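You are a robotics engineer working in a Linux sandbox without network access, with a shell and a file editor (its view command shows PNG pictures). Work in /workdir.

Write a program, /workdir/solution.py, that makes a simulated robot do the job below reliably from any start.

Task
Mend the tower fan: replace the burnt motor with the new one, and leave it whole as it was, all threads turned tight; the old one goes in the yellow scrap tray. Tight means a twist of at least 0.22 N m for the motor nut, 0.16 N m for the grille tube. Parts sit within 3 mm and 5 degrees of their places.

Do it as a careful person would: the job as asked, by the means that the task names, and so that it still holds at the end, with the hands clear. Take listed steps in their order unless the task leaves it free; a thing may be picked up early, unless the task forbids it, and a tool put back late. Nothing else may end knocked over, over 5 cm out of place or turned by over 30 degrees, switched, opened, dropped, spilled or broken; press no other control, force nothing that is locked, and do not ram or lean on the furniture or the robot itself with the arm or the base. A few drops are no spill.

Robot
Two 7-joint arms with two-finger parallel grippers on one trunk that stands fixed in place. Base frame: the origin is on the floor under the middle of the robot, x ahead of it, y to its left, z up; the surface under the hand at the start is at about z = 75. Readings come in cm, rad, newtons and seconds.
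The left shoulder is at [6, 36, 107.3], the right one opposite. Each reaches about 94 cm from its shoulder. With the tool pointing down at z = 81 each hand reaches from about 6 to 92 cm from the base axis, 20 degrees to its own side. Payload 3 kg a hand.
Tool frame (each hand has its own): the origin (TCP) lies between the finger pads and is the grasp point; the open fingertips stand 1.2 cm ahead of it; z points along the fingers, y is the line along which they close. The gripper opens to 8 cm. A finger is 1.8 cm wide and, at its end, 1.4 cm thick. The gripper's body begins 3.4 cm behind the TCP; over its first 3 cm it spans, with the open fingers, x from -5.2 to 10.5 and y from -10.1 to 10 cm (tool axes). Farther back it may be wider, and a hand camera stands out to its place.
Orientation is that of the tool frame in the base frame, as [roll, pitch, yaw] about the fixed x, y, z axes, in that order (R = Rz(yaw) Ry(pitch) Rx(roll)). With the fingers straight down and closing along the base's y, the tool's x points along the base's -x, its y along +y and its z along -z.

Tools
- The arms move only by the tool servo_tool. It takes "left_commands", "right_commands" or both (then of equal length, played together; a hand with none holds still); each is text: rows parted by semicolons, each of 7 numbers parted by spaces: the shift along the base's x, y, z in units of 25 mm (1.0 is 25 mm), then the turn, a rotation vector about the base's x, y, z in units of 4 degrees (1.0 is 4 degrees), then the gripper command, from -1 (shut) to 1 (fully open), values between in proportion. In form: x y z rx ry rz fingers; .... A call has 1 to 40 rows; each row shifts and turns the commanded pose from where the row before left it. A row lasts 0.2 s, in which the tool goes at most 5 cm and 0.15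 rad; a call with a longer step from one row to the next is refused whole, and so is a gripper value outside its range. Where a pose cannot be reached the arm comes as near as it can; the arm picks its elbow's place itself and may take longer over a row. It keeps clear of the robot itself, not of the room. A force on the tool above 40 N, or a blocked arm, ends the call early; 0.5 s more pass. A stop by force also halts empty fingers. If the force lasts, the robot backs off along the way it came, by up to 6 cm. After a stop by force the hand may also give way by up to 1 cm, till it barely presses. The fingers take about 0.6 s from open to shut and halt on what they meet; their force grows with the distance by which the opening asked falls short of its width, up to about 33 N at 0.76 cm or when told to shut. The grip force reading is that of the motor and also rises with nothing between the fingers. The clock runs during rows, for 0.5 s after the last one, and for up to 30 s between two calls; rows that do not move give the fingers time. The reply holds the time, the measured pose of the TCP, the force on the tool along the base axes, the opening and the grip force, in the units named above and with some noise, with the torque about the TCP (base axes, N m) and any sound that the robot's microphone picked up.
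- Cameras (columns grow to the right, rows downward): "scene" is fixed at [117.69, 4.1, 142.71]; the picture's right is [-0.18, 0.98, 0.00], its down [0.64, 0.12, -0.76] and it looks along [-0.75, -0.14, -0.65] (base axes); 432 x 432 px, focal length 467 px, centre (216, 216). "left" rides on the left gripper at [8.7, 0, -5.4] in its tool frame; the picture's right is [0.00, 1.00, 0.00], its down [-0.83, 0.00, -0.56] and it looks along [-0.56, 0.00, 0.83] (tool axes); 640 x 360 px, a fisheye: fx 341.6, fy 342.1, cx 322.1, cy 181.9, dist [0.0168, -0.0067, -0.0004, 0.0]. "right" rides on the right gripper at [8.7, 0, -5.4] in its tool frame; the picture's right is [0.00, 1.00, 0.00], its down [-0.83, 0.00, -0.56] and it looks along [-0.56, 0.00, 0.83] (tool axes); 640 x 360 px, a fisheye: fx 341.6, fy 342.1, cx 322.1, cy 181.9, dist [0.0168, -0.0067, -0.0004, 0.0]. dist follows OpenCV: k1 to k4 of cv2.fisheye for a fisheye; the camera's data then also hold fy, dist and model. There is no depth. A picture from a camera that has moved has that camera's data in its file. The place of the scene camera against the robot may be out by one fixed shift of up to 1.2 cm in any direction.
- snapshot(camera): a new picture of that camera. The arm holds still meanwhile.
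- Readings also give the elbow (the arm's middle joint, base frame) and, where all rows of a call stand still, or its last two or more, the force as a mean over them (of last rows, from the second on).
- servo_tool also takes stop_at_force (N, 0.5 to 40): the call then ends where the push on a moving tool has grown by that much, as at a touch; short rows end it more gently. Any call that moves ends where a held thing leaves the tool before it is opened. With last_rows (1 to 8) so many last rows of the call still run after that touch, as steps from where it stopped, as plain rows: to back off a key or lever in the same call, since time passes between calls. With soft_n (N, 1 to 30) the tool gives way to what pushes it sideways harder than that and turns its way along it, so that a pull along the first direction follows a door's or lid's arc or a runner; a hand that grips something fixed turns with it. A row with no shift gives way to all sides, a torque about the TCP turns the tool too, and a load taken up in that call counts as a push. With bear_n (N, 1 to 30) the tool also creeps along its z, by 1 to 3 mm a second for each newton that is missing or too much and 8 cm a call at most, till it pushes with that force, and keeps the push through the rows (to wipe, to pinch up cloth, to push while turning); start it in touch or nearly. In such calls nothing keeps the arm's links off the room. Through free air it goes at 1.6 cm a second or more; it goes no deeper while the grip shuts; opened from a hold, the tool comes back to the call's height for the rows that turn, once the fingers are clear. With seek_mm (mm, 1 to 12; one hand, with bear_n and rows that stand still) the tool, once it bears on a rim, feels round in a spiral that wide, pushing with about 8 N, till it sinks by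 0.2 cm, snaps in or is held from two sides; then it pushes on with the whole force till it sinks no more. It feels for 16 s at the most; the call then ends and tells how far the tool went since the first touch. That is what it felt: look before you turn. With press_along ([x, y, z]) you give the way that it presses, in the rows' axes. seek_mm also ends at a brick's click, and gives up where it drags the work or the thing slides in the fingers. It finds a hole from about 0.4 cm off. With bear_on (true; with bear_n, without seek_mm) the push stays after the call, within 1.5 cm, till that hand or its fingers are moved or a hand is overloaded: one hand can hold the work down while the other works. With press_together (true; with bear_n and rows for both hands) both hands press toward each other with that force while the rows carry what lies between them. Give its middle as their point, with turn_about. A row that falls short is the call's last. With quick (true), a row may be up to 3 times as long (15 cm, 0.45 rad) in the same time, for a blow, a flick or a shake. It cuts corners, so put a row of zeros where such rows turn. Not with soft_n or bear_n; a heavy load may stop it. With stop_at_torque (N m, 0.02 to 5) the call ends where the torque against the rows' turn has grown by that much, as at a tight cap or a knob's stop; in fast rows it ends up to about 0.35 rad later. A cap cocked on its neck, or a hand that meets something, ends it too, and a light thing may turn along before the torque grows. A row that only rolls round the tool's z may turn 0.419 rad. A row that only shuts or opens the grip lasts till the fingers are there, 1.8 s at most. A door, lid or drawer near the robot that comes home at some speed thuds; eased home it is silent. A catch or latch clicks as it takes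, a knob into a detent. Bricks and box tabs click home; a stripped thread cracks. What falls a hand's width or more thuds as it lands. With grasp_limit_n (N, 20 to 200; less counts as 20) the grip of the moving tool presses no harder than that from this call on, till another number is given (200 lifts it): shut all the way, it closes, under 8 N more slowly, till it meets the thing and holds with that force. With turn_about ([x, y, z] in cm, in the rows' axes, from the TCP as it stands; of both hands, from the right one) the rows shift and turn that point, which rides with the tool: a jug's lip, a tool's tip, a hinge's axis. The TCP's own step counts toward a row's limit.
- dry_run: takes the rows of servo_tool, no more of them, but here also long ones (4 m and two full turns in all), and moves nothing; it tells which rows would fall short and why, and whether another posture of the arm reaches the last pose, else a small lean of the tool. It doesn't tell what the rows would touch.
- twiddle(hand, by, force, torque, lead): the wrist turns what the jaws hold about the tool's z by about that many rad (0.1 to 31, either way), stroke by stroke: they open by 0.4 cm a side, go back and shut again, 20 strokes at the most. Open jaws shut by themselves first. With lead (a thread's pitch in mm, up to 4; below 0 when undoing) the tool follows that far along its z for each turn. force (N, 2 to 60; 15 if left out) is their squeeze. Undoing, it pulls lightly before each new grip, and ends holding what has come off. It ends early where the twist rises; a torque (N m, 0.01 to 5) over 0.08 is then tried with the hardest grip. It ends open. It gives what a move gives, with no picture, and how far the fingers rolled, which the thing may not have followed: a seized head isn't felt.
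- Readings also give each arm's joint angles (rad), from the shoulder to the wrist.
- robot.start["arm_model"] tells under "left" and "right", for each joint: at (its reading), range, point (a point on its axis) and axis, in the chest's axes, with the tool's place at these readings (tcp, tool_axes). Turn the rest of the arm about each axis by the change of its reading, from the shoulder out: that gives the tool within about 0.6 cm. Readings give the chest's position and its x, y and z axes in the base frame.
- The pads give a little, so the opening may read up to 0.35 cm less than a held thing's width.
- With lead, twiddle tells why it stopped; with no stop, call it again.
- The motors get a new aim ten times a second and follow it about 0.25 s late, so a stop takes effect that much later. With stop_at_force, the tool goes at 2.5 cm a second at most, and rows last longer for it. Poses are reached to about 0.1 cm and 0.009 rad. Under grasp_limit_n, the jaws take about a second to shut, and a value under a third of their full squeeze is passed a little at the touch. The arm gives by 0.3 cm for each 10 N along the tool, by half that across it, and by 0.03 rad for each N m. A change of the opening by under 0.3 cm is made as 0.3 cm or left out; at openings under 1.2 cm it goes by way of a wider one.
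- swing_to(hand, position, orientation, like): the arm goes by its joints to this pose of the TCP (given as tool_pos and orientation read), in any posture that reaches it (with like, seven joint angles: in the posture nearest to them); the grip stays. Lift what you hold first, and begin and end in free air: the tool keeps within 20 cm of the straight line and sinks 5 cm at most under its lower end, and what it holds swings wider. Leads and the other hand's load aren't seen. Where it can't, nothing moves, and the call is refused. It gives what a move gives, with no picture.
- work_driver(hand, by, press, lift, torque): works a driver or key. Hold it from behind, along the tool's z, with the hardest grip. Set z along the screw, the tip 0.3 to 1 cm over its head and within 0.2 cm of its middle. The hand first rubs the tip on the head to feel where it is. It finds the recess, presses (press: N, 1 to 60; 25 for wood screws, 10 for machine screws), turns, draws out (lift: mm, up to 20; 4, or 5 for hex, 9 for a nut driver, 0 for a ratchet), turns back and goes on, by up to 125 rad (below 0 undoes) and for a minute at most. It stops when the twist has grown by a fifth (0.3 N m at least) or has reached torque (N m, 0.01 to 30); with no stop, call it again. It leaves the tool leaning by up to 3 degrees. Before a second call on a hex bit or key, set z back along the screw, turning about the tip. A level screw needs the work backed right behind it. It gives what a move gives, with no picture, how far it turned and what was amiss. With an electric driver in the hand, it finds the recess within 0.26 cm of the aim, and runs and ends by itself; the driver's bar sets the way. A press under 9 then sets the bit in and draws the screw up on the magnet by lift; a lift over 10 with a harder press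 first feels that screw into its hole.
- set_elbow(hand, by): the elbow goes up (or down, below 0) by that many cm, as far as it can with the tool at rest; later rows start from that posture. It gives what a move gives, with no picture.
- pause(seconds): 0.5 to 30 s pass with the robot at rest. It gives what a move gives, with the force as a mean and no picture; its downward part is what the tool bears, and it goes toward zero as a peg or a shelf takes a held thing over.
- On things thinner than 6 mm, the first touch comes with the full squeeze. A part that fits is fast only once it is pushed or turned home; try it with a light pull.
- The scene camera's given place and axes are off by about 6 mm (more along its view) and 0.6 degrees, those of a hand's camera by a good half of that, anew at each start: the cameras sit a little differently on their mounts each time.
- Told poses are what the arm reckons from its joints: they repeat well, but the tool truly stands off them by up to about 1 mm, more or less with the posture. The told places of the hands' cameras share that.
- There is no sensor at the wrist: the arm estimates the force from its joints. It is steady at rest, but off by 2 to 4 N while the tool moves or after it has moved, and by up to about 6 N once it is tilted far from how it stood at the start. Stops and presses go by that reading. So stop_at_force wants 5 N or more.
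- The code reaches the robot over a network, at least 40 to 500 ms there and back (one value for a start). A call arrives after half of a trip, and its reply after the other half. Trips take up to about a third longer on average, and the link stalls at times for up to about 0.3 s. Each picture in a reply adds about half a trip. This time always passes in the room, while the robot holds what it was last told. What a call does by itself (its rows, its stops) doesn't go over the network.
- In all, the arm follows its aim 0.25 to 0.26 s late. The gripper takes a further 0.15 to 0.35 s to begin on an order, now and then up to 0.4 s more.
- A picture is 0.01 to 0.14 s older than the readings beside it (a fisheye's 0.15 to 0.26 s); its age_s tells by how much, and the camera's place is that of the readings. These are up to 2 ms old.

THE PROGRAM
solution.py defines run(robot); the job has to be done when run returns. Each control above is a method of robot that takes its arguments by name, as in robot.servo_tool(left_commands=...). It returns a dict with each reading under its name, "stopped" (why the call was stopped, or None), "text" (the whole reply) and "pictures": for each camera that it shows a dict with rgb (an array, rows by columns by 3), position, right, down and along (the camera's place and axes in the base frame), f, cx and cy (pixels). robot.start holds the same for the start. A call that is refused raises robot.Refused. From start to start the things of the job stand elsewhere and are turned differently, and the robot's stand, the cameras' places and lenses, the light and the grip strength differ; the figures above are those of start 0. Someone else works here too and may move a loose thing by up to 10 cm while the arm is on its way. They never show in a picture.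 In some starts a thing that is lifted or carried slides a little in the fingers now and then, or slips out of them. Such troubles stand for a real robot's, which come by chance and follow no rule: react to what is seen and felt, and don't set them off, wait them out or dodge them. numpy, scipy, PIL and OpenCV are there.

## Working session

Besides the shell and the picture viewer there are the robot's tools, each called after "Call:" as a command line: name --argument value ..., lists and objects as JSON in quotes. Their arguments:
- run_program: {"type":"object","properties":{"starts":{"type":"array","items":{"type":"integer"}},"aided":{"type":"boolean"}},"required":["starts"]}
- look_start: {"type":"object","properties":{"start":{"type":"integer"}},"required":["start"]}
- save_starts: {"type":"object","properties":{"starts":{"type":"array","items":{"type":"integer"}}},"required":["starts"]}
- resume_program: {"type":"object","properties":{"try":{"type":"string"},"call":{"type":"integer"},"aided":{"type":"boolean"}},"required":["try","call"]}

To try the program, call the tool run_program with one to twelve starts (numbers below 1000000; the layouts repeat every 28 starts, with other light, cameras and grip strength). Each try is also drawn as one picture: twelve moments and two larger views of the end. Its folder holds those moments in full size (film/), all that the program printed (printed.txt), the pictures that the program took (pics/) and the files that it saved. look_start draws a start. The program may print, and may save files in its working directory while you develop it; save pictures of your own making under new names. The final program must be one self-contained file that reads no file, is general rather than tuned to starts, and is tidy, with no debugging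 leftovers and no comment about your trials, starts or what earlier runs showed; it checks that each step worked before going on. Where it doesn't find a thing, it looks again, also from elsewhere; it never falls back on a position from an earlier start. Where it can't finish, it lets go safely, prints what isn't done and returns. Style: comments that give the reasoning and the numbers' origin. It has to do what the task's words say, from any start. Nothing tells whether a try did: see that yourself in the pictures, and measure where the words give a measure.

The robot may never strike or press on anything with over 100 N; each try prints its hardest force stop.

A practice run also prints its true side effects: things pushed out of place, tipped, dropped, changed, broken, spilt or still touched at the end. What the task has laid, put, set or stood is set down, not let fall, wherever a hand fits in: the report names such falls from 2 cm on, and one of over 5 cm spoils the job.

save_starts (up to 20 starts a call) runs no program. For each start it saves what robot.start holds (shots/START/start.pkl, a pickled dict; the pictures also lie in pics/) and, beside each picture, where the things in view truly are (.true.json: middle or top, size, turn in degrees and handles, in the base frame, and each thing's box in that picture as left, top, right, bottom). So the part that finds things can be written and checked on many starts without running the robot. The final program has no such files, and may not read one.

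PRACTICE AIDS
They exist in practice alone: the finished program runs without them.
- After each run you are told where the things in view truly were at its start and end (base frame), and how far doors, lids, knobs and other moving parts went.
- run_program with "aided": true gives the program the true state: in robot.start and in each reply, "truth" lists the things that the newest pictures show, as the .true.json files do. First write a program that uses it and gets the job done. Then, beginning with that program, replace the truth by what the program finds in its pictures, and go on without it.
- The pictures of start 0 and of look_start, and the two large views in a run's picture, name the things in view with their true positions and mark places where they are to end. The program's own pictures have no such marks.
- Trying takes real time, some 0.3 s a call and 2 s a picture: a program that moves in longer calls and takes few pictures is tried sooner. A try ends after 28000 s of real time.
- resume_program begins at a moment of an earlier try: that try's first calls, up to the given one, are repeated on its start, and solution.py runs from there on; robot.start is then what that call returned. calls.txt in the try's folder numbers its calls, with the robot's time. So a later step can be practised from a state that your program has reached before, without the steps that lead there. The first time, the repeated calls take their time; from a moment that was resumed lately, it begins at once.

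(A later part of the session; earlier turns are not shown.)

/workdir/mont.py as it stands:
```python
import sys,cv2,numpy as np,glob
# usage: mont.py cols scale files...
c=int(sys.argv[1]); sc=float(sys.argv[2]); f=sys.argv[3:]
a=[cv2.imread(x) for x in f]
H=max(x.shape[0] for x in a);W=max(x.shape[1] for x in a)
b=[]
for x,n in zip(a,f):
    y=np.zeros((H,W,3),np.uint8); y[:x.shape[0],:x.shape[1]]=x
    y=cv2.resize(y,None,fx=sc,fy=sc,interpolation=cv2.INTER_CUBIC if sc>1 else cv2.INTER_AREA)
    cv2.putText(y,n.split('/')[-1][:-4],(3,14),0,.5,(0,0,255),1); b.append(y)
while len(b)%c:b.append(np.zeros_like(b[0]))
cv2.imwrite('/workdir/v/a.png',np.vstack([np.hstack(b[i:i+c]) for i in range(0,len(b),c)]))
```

Call:
resume_program --try "014_start1" --call 108 --aided true

```text
start 1: the program ran to its end; ended at 393 s after 57 calls; force stops 1, the hardest at 40 N; side effects: none; picture: runs/021_start1/film.png
truly, at the start (base frame, cm): tower fan base middle [74.3, 4.8, 77.0], turned -137.0 degrees; new motor middle [68.3, 20.1, 77.4], turned -168.0 degrees; blower drum middle [74.3, 4.8, 86.5], turned -137.0 degrees; grille tube middle [74.3, 4.8, 84.2], turned -137.0 degrees; top cap middle [74.3, 4.8, 91.5], turned -137.0 degrees; yellow scrap tray top [54.6, 0.3, 75.4], turned -122.0 degrees; yellow scrap tray middle [54.6, 0.3, 76.7], turned -122.0 degrees
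truly, at the end (base frame, cm): tower fan base middle [74.1, 4.6, 77.0], turned -110.0 degrees; new motor middle [68.3, 20.1, 77.4], turned -168.0 degrees; motor sleeve middle [64.0, 10.0, 75.8], turned -89.0 degrees; blower drum middle [66.1, -7.9, 80.1], turned -126.0 degrees; motor nut middle [76.0, 13.9, 76.6], turned -105.0 degrees; grille tube middle [83.0, 20.5, 81.6], turned 58.0 degrees; top cap middle [83.0, 20.5, 88.9], turned 75.0 degrees; burnt motor middle [52.0, -4.9, 76.6], turned 152.0 degrees; yellow scrap tray top [54.1, -0.9, 75.4], turned -122.0 degrees; yellow scrap tray middle [54.1, -0.9, 76.7], turned -122.0 degrees; tower fan leaflet middle [98.9, -9.5, 88.3], turned -128.0 degrees
{'tower fan base': {'name': 'tower fan base', 'centre': [74.1, 4.6, 77.0], 'size': [10.4, 10.4, 4.0], 'yaw': -110.0, 'tilt': 0, 'foot_top_z': [75.0, 79.0]}, 'new motor': {'name': 'new motor', 'centre': [68.3, 20.1, 77.4], 'size': [2.4, 2.4, 4.8], 'yaw': -168.0, 'tilt': 0, 'foot_top_z': [75.0, 79.8]}, 'motor sleeve': {'name': 'motor sleeve', 'centre': [64.0, 10.0, 75.8], 'size': [3.3, 3.3, 1.6], 'yaw': -89.0, 'tilt': 0, 'foot_top_z': [75.0, 76.6]}, 'blower drum': {'name': 'blower drum', 'centre': [66.1, -7.9, 80.1], 'size': [4.1, 4.1, 10.3], 'yaw': -126.0, 'tilt': 0, 'foot_top_z': [75.0, 85.3]}, 'motor nut': {'name': 'motor nut', 'centre': [76.0, 13.9, 76.6], 'size': [4.5, 4.5, 3.2], 'yaw': -105.0, 'tilt': 0, 'foot_top_z': [75.0, 78.2]}, 'grille tube': {'name': 'grille tube', 'centre': [83.0, 20.5, 81.6], 'size': [5.7, 5.7, 13.2], 'yaw': 58.0, 'tilt': 0, 'foot_top_z': [75.0, 88.2]}, 'top cap': {'name': 'top cap', 'centre': [83.0, 20.5, 88.9], 'size': [5.8, 5.8, 2.9], 'yaw': 75.0, 'tilt': 0, 'foot_top_z': [87.4, 90.3]}, 'burnt motor': {'name': 'burnt motor', 'centre':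 [52.0, -4.9, 76.6], 'size': [2.4, 2.4, 4.8], 'yaw': 152.0, 'tilt': 90, 'foot_top_z': [75.2, 78.0]}, 'yellow scrap tray': {'name': 'yellow scrap tray', 'centre': [54.1, -0.9, 76.7], 'size': [15.0, 11.0, 3.5], 'yaw': -122.0, 'tilt': 0, 'foot_top_z': [75.0, 78.5]}, 'tower fan leaflet': {'name': 'tower fan leaflet', 'centre': [98.9, -9.5, 88.3], 'size': [42.0, 19.3, 26.5], 'yaw': -128.0, 'tilt': 0, 'foot_top_z': [75.0, 101.5]}}
```

```bash
cd /workdir; d=$(ls -d runs/* | tail -1); echo $d; python3 mont.py 4 .65 $d/m??.png
```

```text
runs/021_start1
```

View /workdir/v/a.png

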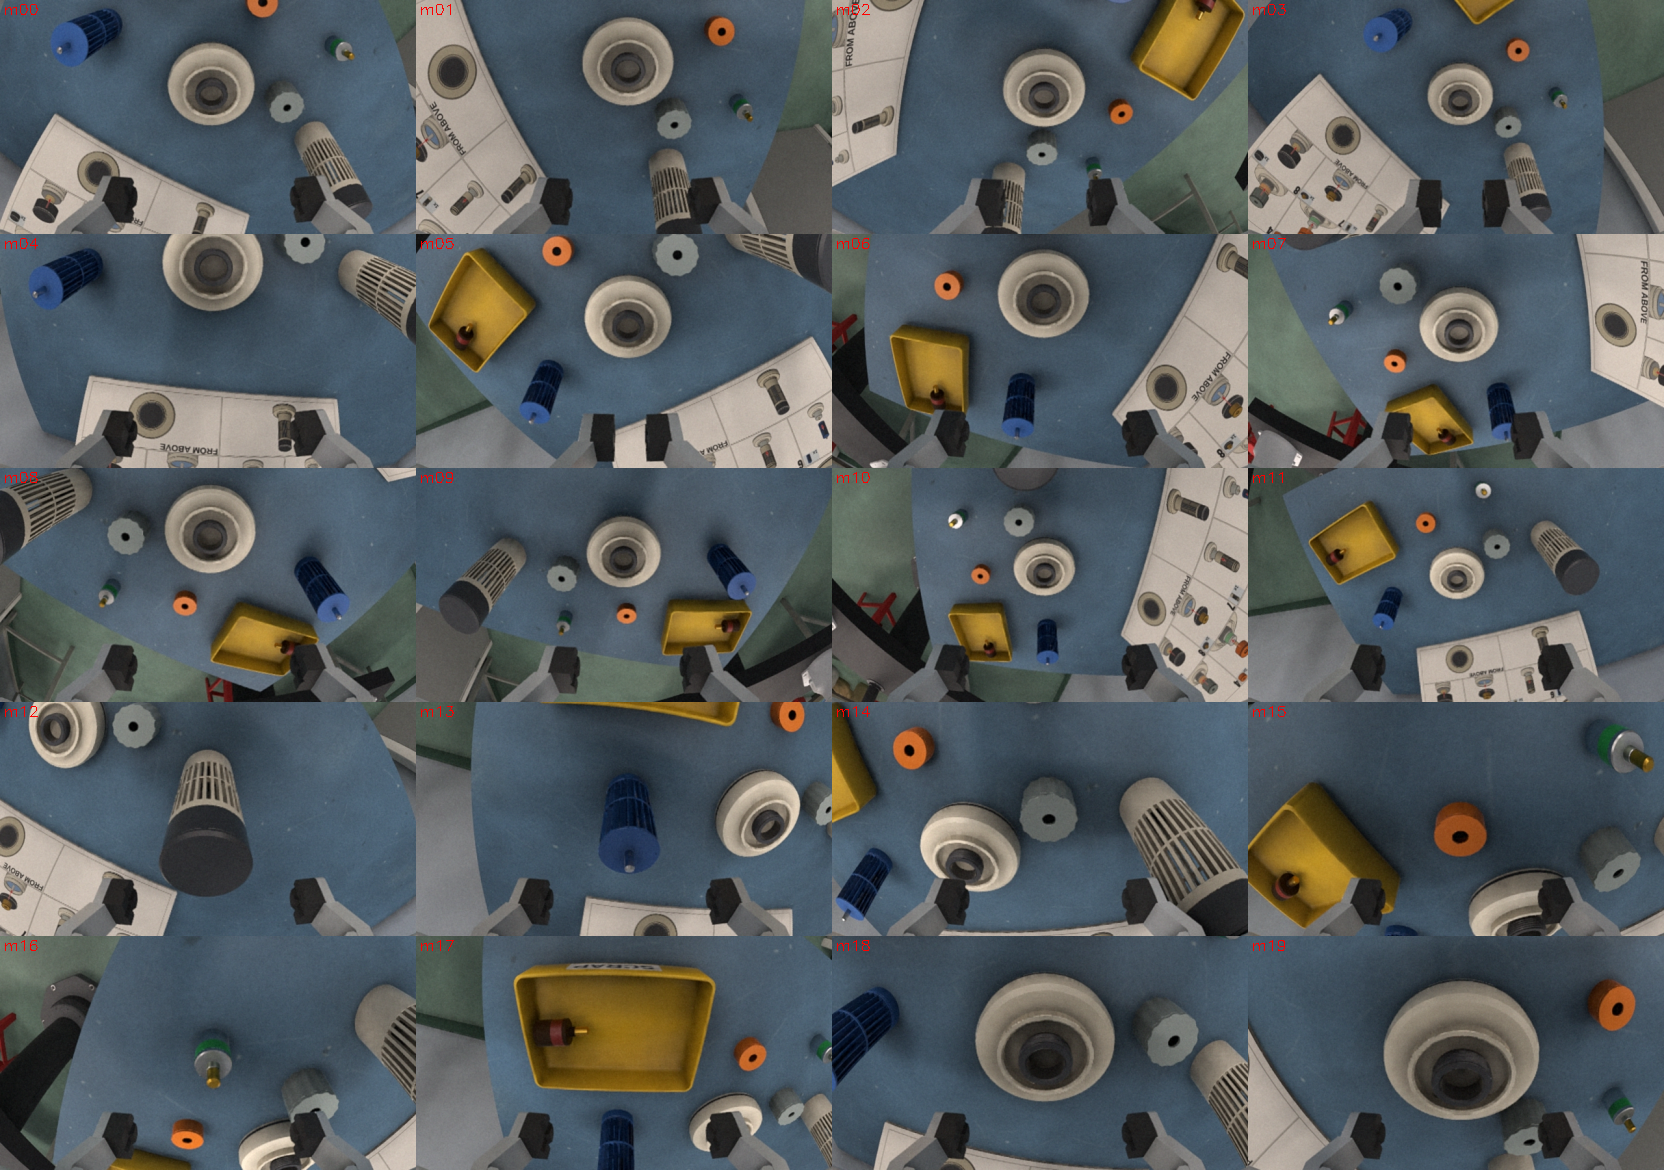

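```bash
cd /workdir
mkdir -p src dev; cat > src/20_view.py <<'E'
# ---------------------------------------------------------------- pictures

def unit(v):
    v = np.asarray(v, float)
    return v / np.linalg.norm(v, axis=-1, keepdims=True)


def frame_about(axis):
    """A rotation whose third column is the given axis."""
    x = unit(np.cross([0, 1, 0] if abs(axis[1]) < 0.9 else [1, 0, 0], axis))
    return np.column_stack([x, np.cross(axis, x), axis])


def turn(axis, angle):
    return Rotation.from_rotvec(np.asarray(axis, float) * angle).as_matrix()


class View:
    """A hand camera's picture, with the place of the camera and of the tool that carries it."""

    def __init__(self, pic, opening, mount_shift):
        self.pic, self.opening = pic, opening
        self.rgb = pic["rgb"].astype(np.float32)
        self.height, self.width = self.rgb.shape[:2]
        self.axes = Rotation.from_matrix([pic["right"], pic["down"], pic["along"]]).as_matrix()
        self.tool_rot = self.axes.T @ CAMERA_AXES
        self.tool_pos = pic["position"] - self.tool_rot @ CAMERA_POS
        self.eye = pic["position"] + self.tool_rot @ mount_shift
        # Edges are measured on the square root of the brightness, so dark parts count too.
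        self.smooth = cv2.GaussianBlur(np.sqrt(self.rgb + 4), (0, 0), 0.8)
        self.usable = np.zeros((self.height, self.width), np.uint8)
        self.usable[3:-3, 3:-3] = 1
        for side in (-1, 1):
            corners = self.project(self.from_tool(finger_points(FINGER_HULL, opening, side)))
            cv2.fillConvexPoly(self.usable, cv2.convexHull(corners.round().astype(np.int32)), 0)

    def from_tool(self, points):
        return self.tool_pos + np.asarray(points) @ self.tool_rot.T

    def to_tool(self, points):
        return (np.asarray(points) - self.tool_pos) @ self.tool_rot

    def project(self, points):
        """Pixels of points in the base frame (OpenCV's fisheye model)."""
        c = (np.asarray(points) - self.eye) @ self.axes.T
        rho = np.hypot(c[..., 0], c[..., 1]) + 1e-9
        theta = np.minimum(np.arctan2(rho, c[..., 2]), 1.5)
        t2, k = theta * theta, self.pic["dist"]
        scale = theta * (1 + t2 * (k[0] + t2 * (k[1] + t2 * (k[2] + t2 * k[3])))) / rho
        return np.stack([self.pic["cx"] + self.pic["f"] * scale * c[..., 0],
                         self.pic["cy"] + self.pic["fy"] * scale * c[..., 1]], -1)

    def lookup(self, image, pixels):
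        """Nearest pixel's value; what is out of the picture lands on its unusable border."""
        u = np.clip(pixels[..., 0] + 0.5, 0, self.width - 1).astype(int)
        v = np.clip(pixels[..., 1] + 0.5, 0, self.height - 1).astype(int)
        return image[v, u]

    def find_edges(self, pixels, normals, reach):
        """The clearest edge within reach pixels along each normal: its offset and strength."""
        steps = np.arange(-reach - 1, reach + 1.01, 0.5)
        at = (pixels[:, None] + steps[:, None] * normals[:, None]).astype(np.float32)
        along = np.float32(normals[:, None, ::-1] * [1, -1])
        colours = sum(cv2.remap(self.smooth, at + k * along, None, cv2.INTER_CUBIC,
                                borderMode=cv2.BORDER_REPLICATE) for k in (-1, 0, 1)) / 3
        slope = np.linalg.norm(colours[:, 2:] - colours[:, :-2], axis=2)
        before, mid, after, steps = slope[:, :-2], slope[:, 1:-1], slope[:, 2:], steps[2:-2]
        peaks = np.where((mid >= before) & (mid >= after), mid, 0)
        best = np.argmax(peaks * np.exp(-0.5 * (steps / reach) ** 2), axis=1)
        b, m, a, strength = (x[np.arange(len(best)), best] for x in (before, mid, after, peaks))
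        fraction = np.clip((a - b) / np.maximum(2 * (2 * m - a - b), 1e-6), -0.5, 0.5)
        return steps[best] + 0.5 * fraction, strength


def finger_points(points, opening, side):
    """Tool coordinates of points on one finger (their y counts outward from the pad's face)."""
    return (np.asarray(points, float) + [0, opening / 2, 0]) * [1, side, 1]
E
cat > dev/core0.py <<'E'
import numpy as np, cv2, pickle, glob
from scipy.spatial.transform import Rotation
np.set_printoptions(precision=3,suppress=True,linewidth=200)
CAMERA_POS=np.array([8.66,0,-5.41])
CAMERA_AXES=np.array([[0,1,0],[-.8268,0,-.5625],[-.5625,0,.8268]])
FINGER_HULL=[(x,y,z) for x in(-1.15,1.15) for y,z in[(-.15,1.35),(1.6,1.35),(1.7,-.6),(3.6,-3.4),(1.5,-3.4),(-.15,-1.2)]]
exec(open('/workdir/src/20_view.py').read())
def load(f,shift=(0,0,0),h='left'):
    d=pickle.load(open(f,'rb'))
    v=View(d['pic'],d['state'][h+'_grip_width'],np.array(shift,float)); v.truth={t['name']:t for t in d['truth'] or []}; v.name=f
    return v
E
python3 - <<'E'
import cv2,numpy as np
def c(f,x,y,w,h,s): return cv2.resize(cv2.imread(f)[y:y+h,x:x+w],None,fx=s,fy=s,interpolation=cv2.INTER_CUBIC)
r='runs/021_start1/'
a=[c(r+'m14.png',125,140,180,160,3),c(r+'m15.png',460,0,180,160,3),c(r+'m13.png',450,90,180,160,3),c(r+'m16.png',240,110,180,160,3),c(r+'m13.png',240,105,180,160,3),c('runs/014_start1/j2.png',240,200,180,160,3)]
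cv2.imwrite('v/a.png',np.vstack([np.hstack(a[:3]),np.hstack(a[3:])]))
E
```

```text
(no output)
```

View /workdir/v/a.png

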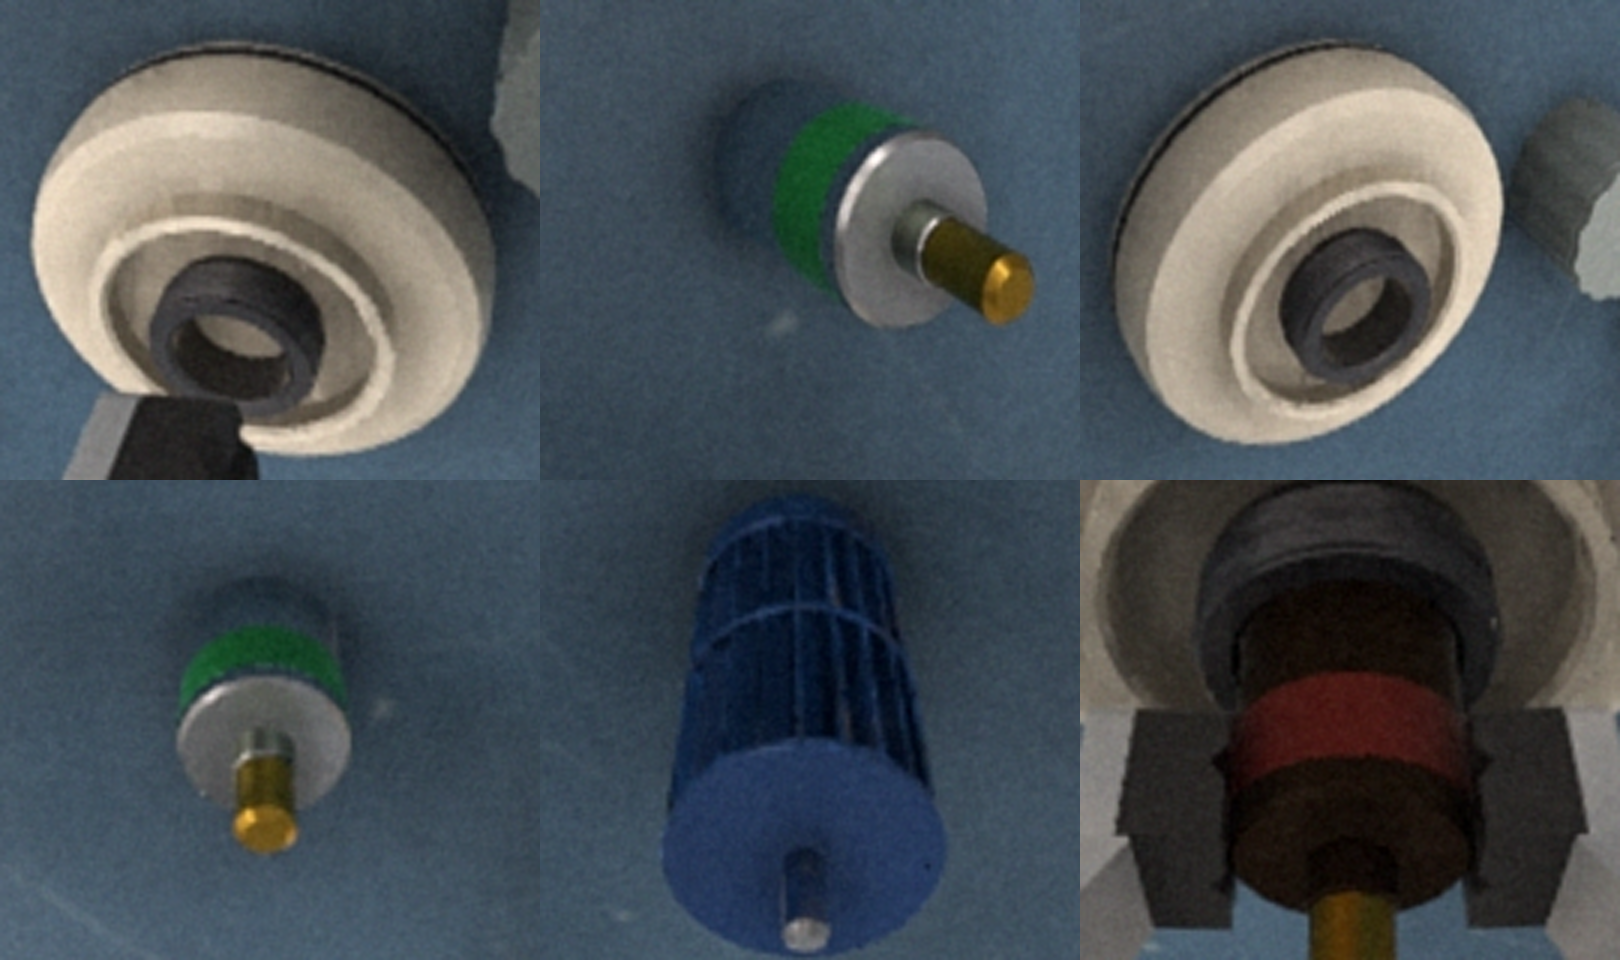

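```bash
cd /workdir; cat > src/25_shape.py <<'E'
# ---------------------------------------------------------------- turned parts in pictures

@dataclass
class Shape:
    """A turned part, in cm along its axis from its underside."""
    name: str
    bodies: list                                    # convex pieces with a clear outline: (radius, height) rings
    cores: list = field(default_factory=list)       # pieces that only hide things: (radius, from, to)
    wall_marks: list = field(default_factory=list)  # rings where the side changes its colour
    lid_marks: list = field(default_factory=list)   # rings where an upper face does
    bands: list = field(default_factory=list)       # colours of the side: (colour, radius, from, to)
    lids: list = field(default_factory=list)        # colours of upper faces: (colour, radius, height)

    def cylinders(self):
        spans = [(max(r for r, _ in b), b[0][1], b[-1][1]) for b in self.bodies]
        return spans + self.cores

    @property
    def radius(self):
        return max(c[0] for c in self.cylinders())

    @property
    def height(self):
        return max(c[2] for c in self.cylinders())


@dataclass
class Pose:
    """Where a turned part is: the middle of its underside, and its axis."""
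    foot: np.ndarray
    axis: np.ndarray = field(default_factory=lambda: np.array([0, 0, 1.0]))

    def at(self, height):
        return self.foot + height * self.axis

    def place(self, local):
        return self.foot + local @ frame_about(self.axis).T

    def local(self, points):
        return (points - self.foot) @ frame_about(self.axis)

    @property
    def tilt(self):
        return np.degrees(np.arccos(np.clip(self.axis[2], -1, 1)))


def ring_points(radius, height, angles):
    return np.stack(np.broadcast_arrays(radius * np.cos(angles), radius * np.sin(angles), height), -1)


def hidden_by(cylinders, points, eye, margin):
    """Which points the eye cannot see for the cylinders (all in the part's own axes)."""
    way = eye - points
    a = (way[:, :2] ** 2).sum(1) + 1e-9
    b = (way[:, :2] * points[:, :2]).sum(1)
    rise = np.where(np.abs(way[:, 2]) < 1e-9, 1e-9, way[:, 2])
    hidden = np.zeros(len(points), bool)
    for radius, low, high in cylinders:
        disc = b * b - a * ((points[:, :2] ** 2).sum(1) - (radius + margin) ** 2)
        root = np.sqrt(np.maximum(disc, 0))
        t0, t1 = (low - margin - points[:, 2]) / rise, (high + margin - points[:, 2]) / rise
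        enter = np.maximum(np.maximum((-b - root) / a, np.minimum(t0, t1)), 0)
        leave = np.minimum(np.minimum((-b + root) / a, np.maximum(t0, t1)), 1)
        hidden |= (disc > 0) & (enter < leave)
    return hidden


def outline(rings, eye, spacing):
    """Points along a convex body's outline as the eye sees it, and the outline's direction there."""
    angles = np.linspace(0, 2 * np.pi, 96, endpoint=False)
    points = np.vstack([ring_points(r, z, angles) for r, z in rings])
    seen = (points - eye) @ frame_about(unit(points.mean(0) - eye))
    flat = seen[:, :2] / np.maximum(seen[:, 2:], 0.1)
    order = cv2.convexHull(flat.astype(np.float32), returnPoints=False).ravel()
    order = np.append(order, order[0])
    run = np.append(0, np.cumsum(np.linalg.norm(np.diff(flat[order], axis=0), axis=1)))
    stops = np.arange(0, run[-1], spacing)
    here, ahead = (np.column_stack([np.interp(s, run, c) for c in points[order].T])
                   for s in (stops, (stops + 0.2 * spacing) % run[-1]))
    return here, unit(ahead - here + 1e-9)


def visible_edges(view, shape, pose, others=()):
    """The part's edges that the picture should show: points and directions in its own axes."""
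    eye = pose.local(view.eye)
    cylinders = shape.cylinders()
    spacing = 4 / view.pic["f"]                     # one point every four pixels
    pieces = []
    for i, rings in enumerate(shape.bodies):
        points, ways = outline(rings, eye, spacing)
        pieces.append((points, ways, ~hidden_by(cylinders[:i] + cylinders[i + 1:], points, eye, 0.08)))
    for mark in shape.wall_marks + shape.lid_marks:
        count = int(2 * np.pi * mark[0] / (spacing * np.linalg.norm(eye - [0, 0, mark[1]]))) + 6
        angles = np.linspace(0, 2 * np.pi, count, endpoint=False)
        points = ring_points(*mark, angles)
        facing = ring_points(1, 0, angles) if mark in shape.wall_marks else np.array([0, 0, 1.0])
        seen = ((unit(eye - points) * facing).sum(1) > 0.2) & ~hidden_by(cylinders, points + 0.12 * facing, eye, 0)
        pieces.append((points, ring_points(1, 0, angles + np.pi / 2), seen))
    points, ways, seen = (np.concatenate(p) for p in zip(*pieces))
    world = pose.place(points)
    for other, where in others:
        seen &= ~hidden_by(other.cylinders(), where.local(world), where.local(view.eye), 0.25)
    seen &= view.lookup(view.usable, view.project(world)) > 0
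    return points[seen], ways[seen]


def pixels_and_normals(view, points, ways):
    pixels = view.project(points)
    along = unit(view.project(points + 0.02 * ways) - pixels + 1e-9)
    return pixels, along[:, ::-1] * [1, -1]
E
sed -i 's/^from scipy.spatial.transform import Rotation/from scipy.spatial.transform import Rotation\nfrom dataclasses import dataclass, field/' dev/core0.py; echo "exec(open('/workdir/src/25_shape.py').read())" >> dev/core0.py
cat > dev/bundle.py <<'E'
exec(open('/workdir/dev/core0.py').read())
from scipy.optimize import least_squares
import sys
P=dict(b0z=.5,b1r=5.2,b1z=2.1,b2r=4.7,b2z=2.6,cr=2.9,cz=4.0, kr=1.6,kz=4.0,
  sr=1.65,sz=1.6,sh=.45, nr=2.2,nz=3.2,nh=.5, mr=1.2,mz=3.0,g0=1.6,g1=2.6,shr=.4,shz=4.8, dr=2.05,dz=9.0,dz1=4.8,dz0=1.0,pr=.3,pz=10.3,
  tr=2.8,cpr=2.9,cp0=12.4,cp1=15.1,cp2r=2.7,cp2=15.3)
def shapes(P):
    g=lambda *k:tuple(P[x] if isinstance(x,str) else x for x in k)
    return {'tower fan base':Shape('b',[[g('b1r','b0z'),g('b1r','b1z'),g('b2r','b2z')]],lid_marks=[g('cr','cz')],wall_marks=[g('b1r','b1z')],cores=[(1.6,2.6,4.0)]),
    'motor sleeve':Shape('s',[[g('sr',0.),g('sr','sz')]],lid_marks=[g('sh','sz'),g('sr','sz')]),
    'motor nut':Shape('n',[[g('nr',0.),g('nr','nz')]],lid_marks=[g('nh','nz'),g('nr','nz')]),
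    'new motor':Shape('m',[[g('mr','g0'),g('mr','mz')],[g('shr',3.5),g('shr','shz')]],wall_marks=[g('mr','g1')],lid_marks=[g('mr','mz')]),
    'blower drum':Shape('d',[[g('dr',0.),g('dr','dz')]],lid_marks=[g('dr','dz'),g('pr','pz')],wall_marks=[]),
    'grille tube':Shape('t',[[g('tr',0.),g('tr','cp0'),g('cpr','cp0'),g('cpr','cp1'),g('cp2r','cp2')]],wall_marks=[g('cpr','cp0')])}
V=[load(f) for f in sorted(glob.glob('/workdir/runs/021_start1/m??.pkl'))]
T={}
for v in V: T.update(v.truth)
names=list(shapes(P))
xy={n:np.array(T[n]['centre'][:2],float) for n in names}
cam=np.zeros(6)
for v in V: v.axes0=v.axes.copy()
def setcam(cam):
    for v in V:
        v.eye=v.pic['position']+v.tool_rot@cam[:3]
        v.axes=v.axes0@Rotation.from_rotvec(v.tool_rot@cam[3:]).as_matrix().T
def pose(n): return Pose(np.array([*xy[n],75.]))
def corr(reach):
    S=shapes(P); out=[]
    for v in V:
        for n in names:
            pts,w=visible_edges(v,S[n],pose(n),[(S[m],pose(m)) for m in names if m!=n])
            if len(pts)<5: continue
            px,nr=pixels_and_normals(v,pose(n).place(pts),w)
            off,st=v.find_edges(px,nr,reach)
            out.append((v,n,pts,px+nr*off[:,None],nr,np.clip(st/.5,0,1),off))
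    return out
keys=list(P)
def sens(n,pts):
    # how each point moves with the profile numbers: nearest listed ring
    S=shapes({k:k for k in P})[n] if 0 else None
    sym=shapes({k:1000+i for i,k in enumerate(keys)})[n]; num=shapes(P)[n]
    rs=[x for b in sym.bodies for x in b]+sym.wall_marks+sym.lid_marks
    rn=np.array([x for b in num.bodies for x in b]+num.wall_marks+num.lid_marks)
    r=np.hypot(pts[:,0],pts[:,1]); d=np.hypot((r[:,None]-rn[:,0])*5,pts[:,2:3]-rn[:,1]); j=d.argmin(1)
    ri=np.array([int(rs[k][0]-1000) if rs[k][0]>=1000 else -1 for k in j]); zi=np.array([int(rs[k][1]-1000) if rs[k][1]>=1000 and d[i,k]<.08 else -1 for i,k in enumerate(j)])
    return ri,zi,pts[:,:2]/r[:,None]
for it,reach in enumerate([12,10,8,6,4,4,3,3,3,2,2]):
    setcam(cam); C=corr(reach); Sn=[sens(c[1],c[2]) for c in C]
    free=it>=3
    def res(x):
        setcam(cam+x[:6]); d=np.append(x[6+2*len(names):],0)*free; out=[]
        for (v,n,pts,q,nr,w,_),(ri,zi,rad) in zip(C,Sn):
            i=names.index(n); p=pts.copy(); p[:,:2]+=rad*d[ri][:,None]; p[:,2]+=d[zi]
            out.append(w*((v.project(p+[*(xy[n]+x[6+2*i:8+2*i]),75])-q)*nr).sum(1))
        return np.concatenate(out+[x[6+2*len(names):]*3,(cam[3:]+x[3:6])*100])
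    x=np.zeros(6+2*len(names)+len(keys))
    r0=res(x); J=np.column_stack([(res(x+e*1e-4)-r0)/1e-4 for e in np.eye(len(x))])
    for k in range(8):
        r=r0+J@x; w=1/(1+(r/max(.7,reach/4))**2); x=np.linalg.solve(J.T@(J*w[:,None])+1e-6*np.eye(len(x)),-J.T@(w*r0))
    cam+=x[:6]
    for i,n in enumerate(names): xy[n]=xy[n]+x[6+2*i:8+2*i]
    if free:
        for k,d in zip(keys,x[6+2*len(names):]): P[k]+=d
    print(reach,cam[:3],np.degrees(cam[3:]),np.median(np.abs(r0)))
print({k:round(float(v),2) for k,v in P.items()}); print({n:(xy[n]-T[n]['centre'][:2]).round(2) for n in names})
pickle.dump(cam,open('/workdir/dev/cam1.pkl','wb'))
setcam(cam); C=corr(2)
ims=[]
for k in [12,13,14,15,16,19]:
    v=V[k]; im=cv2.resize(v.pic['rgb'],None,fx=2,fy=2,interpolation=cv2.INTER_CUBIC)
    for c in C:
        if c[0] is v:
            for p in v.project(pose(c[1]).place(c[2])): cv2.circle(im,tuple(np.round(p*2+.5).astype(int)),1,(255,0,0),-1)
    ims.append(im[:640,380:900] if k not in(14,15) else im[:640,250:770] if k==14 else im[:640,620:1140])
cv2.imwrite('/workdir/v/a.png',np.vstack([np.hstack(ims[:3]),np.hstack(ims[3:])])[:,:,::-1])
E
time python3 dev/bundle.py
```

```text
12 [ 0.032 -0.184 -0.256] [0.064 0.037 0.173] 2.979077028110608
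10 [ 0.029 -0.19  -0.265] [0.078 0.031 0.174] 0.8728172555565735
8 [ 0.029 -0.198 -0.26 ] [0.053 0.04  0.167] 0.8329095989465656
6 [-0.003 -0.218 -0.18 ] [0.011 0.064 0.126] 0.7641890943050297
4 [-0.012 -0.227 -0.205] [-0.007  0.1    0.115] 0.47625440359115845
4 [-0.012 -0.224 -0.182] [0.002 0.098 0.118] 0.42684832960368574
3 [-0.004 -0.224 -0.188] [-0.002  0.088  0.13 ] 0.4037128239870108
3 [ 0.002 -0.224 -0.186] [-0.004  0.084  0.133] 0.3983811810612671
3 [ 0.005 -0.224 -0.188] [-0.006  0.074  0.136] 0.4103811942040804
2 [ 0.007 -0.225 -0.185] [-0.005  0.074  0.133] 0.3645854145288454
2 [ 0.006 -0.223 -0.181] [-0.003  0.075  0.135] 0.3519128486514155
{'b0z': 0.17, 'b1r': 5.03, 'b1z': 2.34, 'b2r': 5.22, 'b2z': 2.18, 'cr': 2.9, 'cz': 3.2, 'kr': 1.6, 'kz': 4.0, 'sr': 1.65, 'sz': 1.55, 'sh': 0.46, 'nr': 2.21, 'nz': 3.16, 'nh': 0.45, 'mr': 1.21, 'mz': 2.92, 'g0': 1.61, 'g1': 2.91, 'shr': 0.37, 'shz': 4.66, 'dr': 2.03, 'dz': 8.59, 'dz1': 4.8, 'dz0': 1.0, 'pr': 0.31, 'pz': 10.07, 'tr': 2.85, 'cpr': 2.84, 'cp0': 12.32, 'cp1': 15.08, 'cp2r': 2.79, 'cp2': 15.12}
{'tower fan base': array([0.08, 0.07]), 'motor sleeve': array([0.07, 0.03]), 'motor nut': array([0.05, 0.05]), 'new motor': array([0.12, 0.05]), 'blower drum': array([0.12, 0.08]), 'grille tube': array([0.14, 0.03])}
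real	0m5.415s
user	0m6.643s
sys	0m0.184s
```

View /workdir/v/a.png

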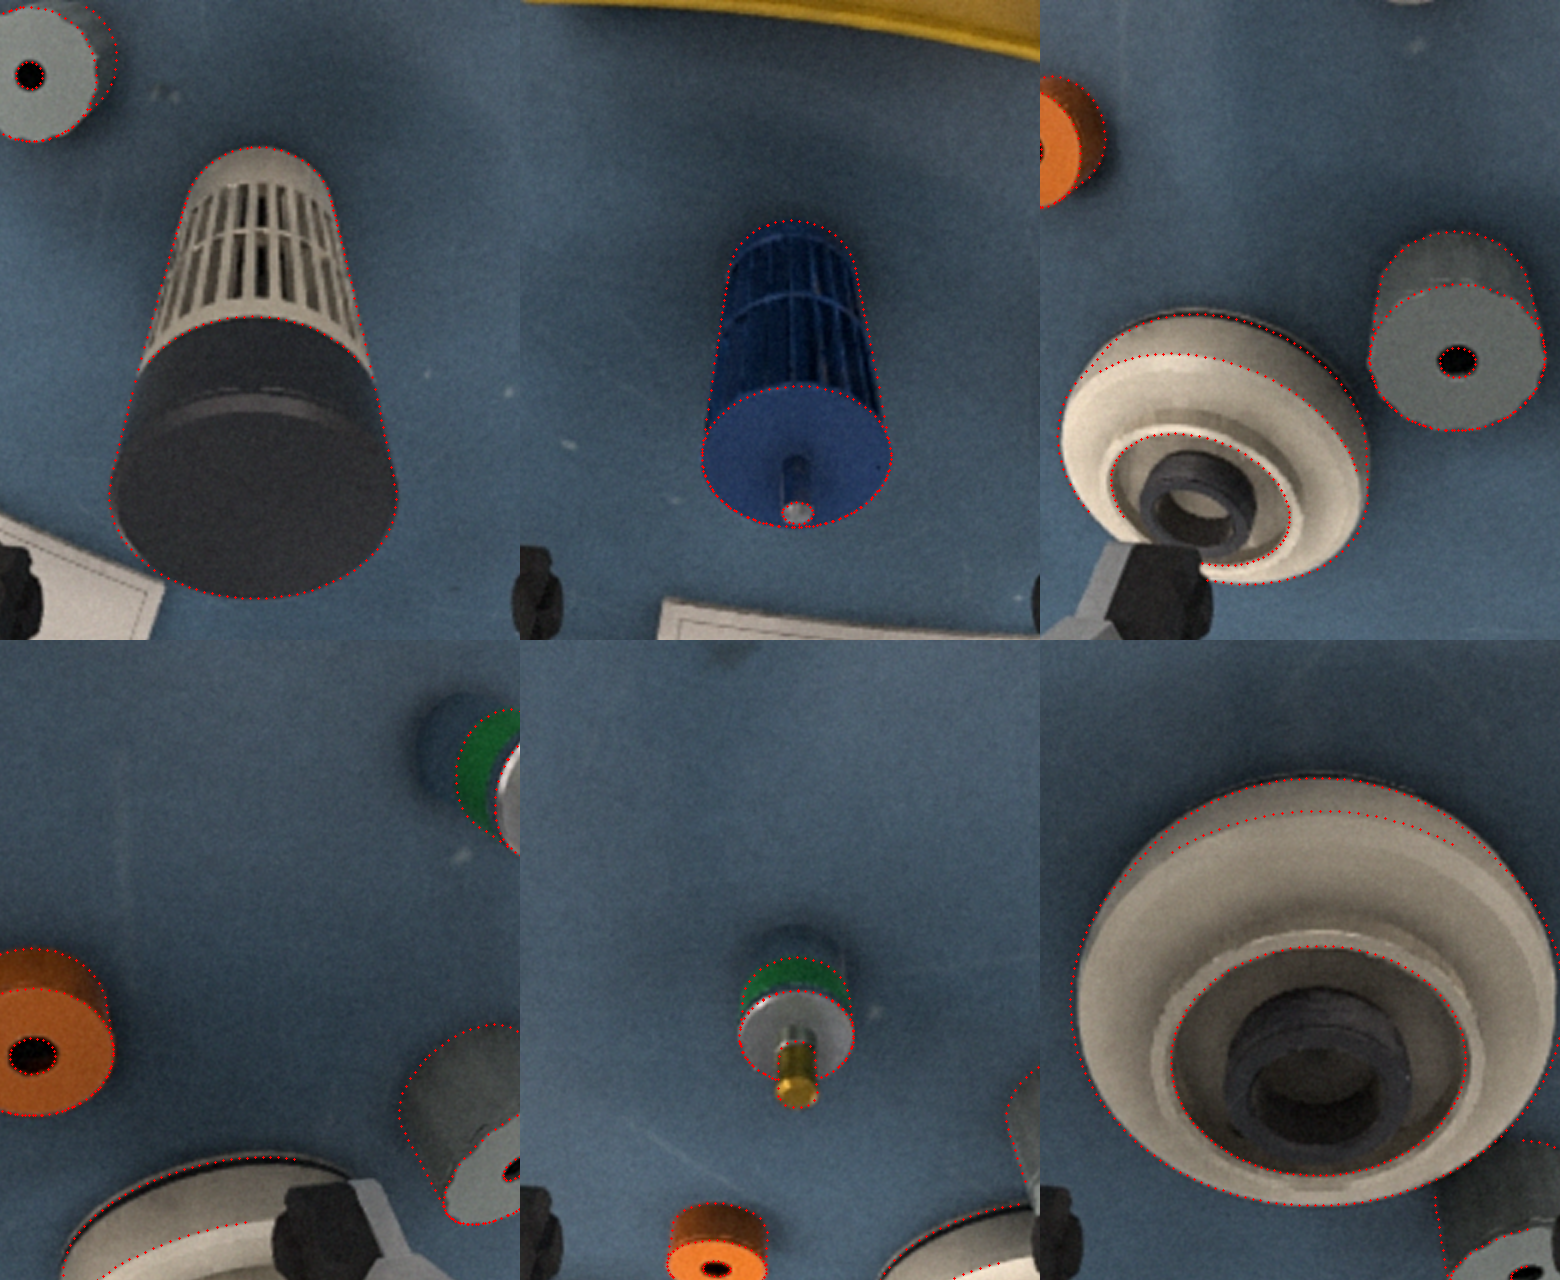

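```bash
cd /workdir; ls; ls src dev; wc -l src/* dev/*.py lib0.py
```

```text
dev
lib0.py
mk.sh
mont.py
ov.py
pics
runs
shots
solution.py
src
start0
v
dev:
bundle.py
cam1.pkl
core0.py

src:
20_view.py
25_shape.py
   77 src/20_view.py
  110 src/25_shape.py
   75 dev/bundle.py
   13 dev/core0.py
   83 lib0.py
  358 total
```

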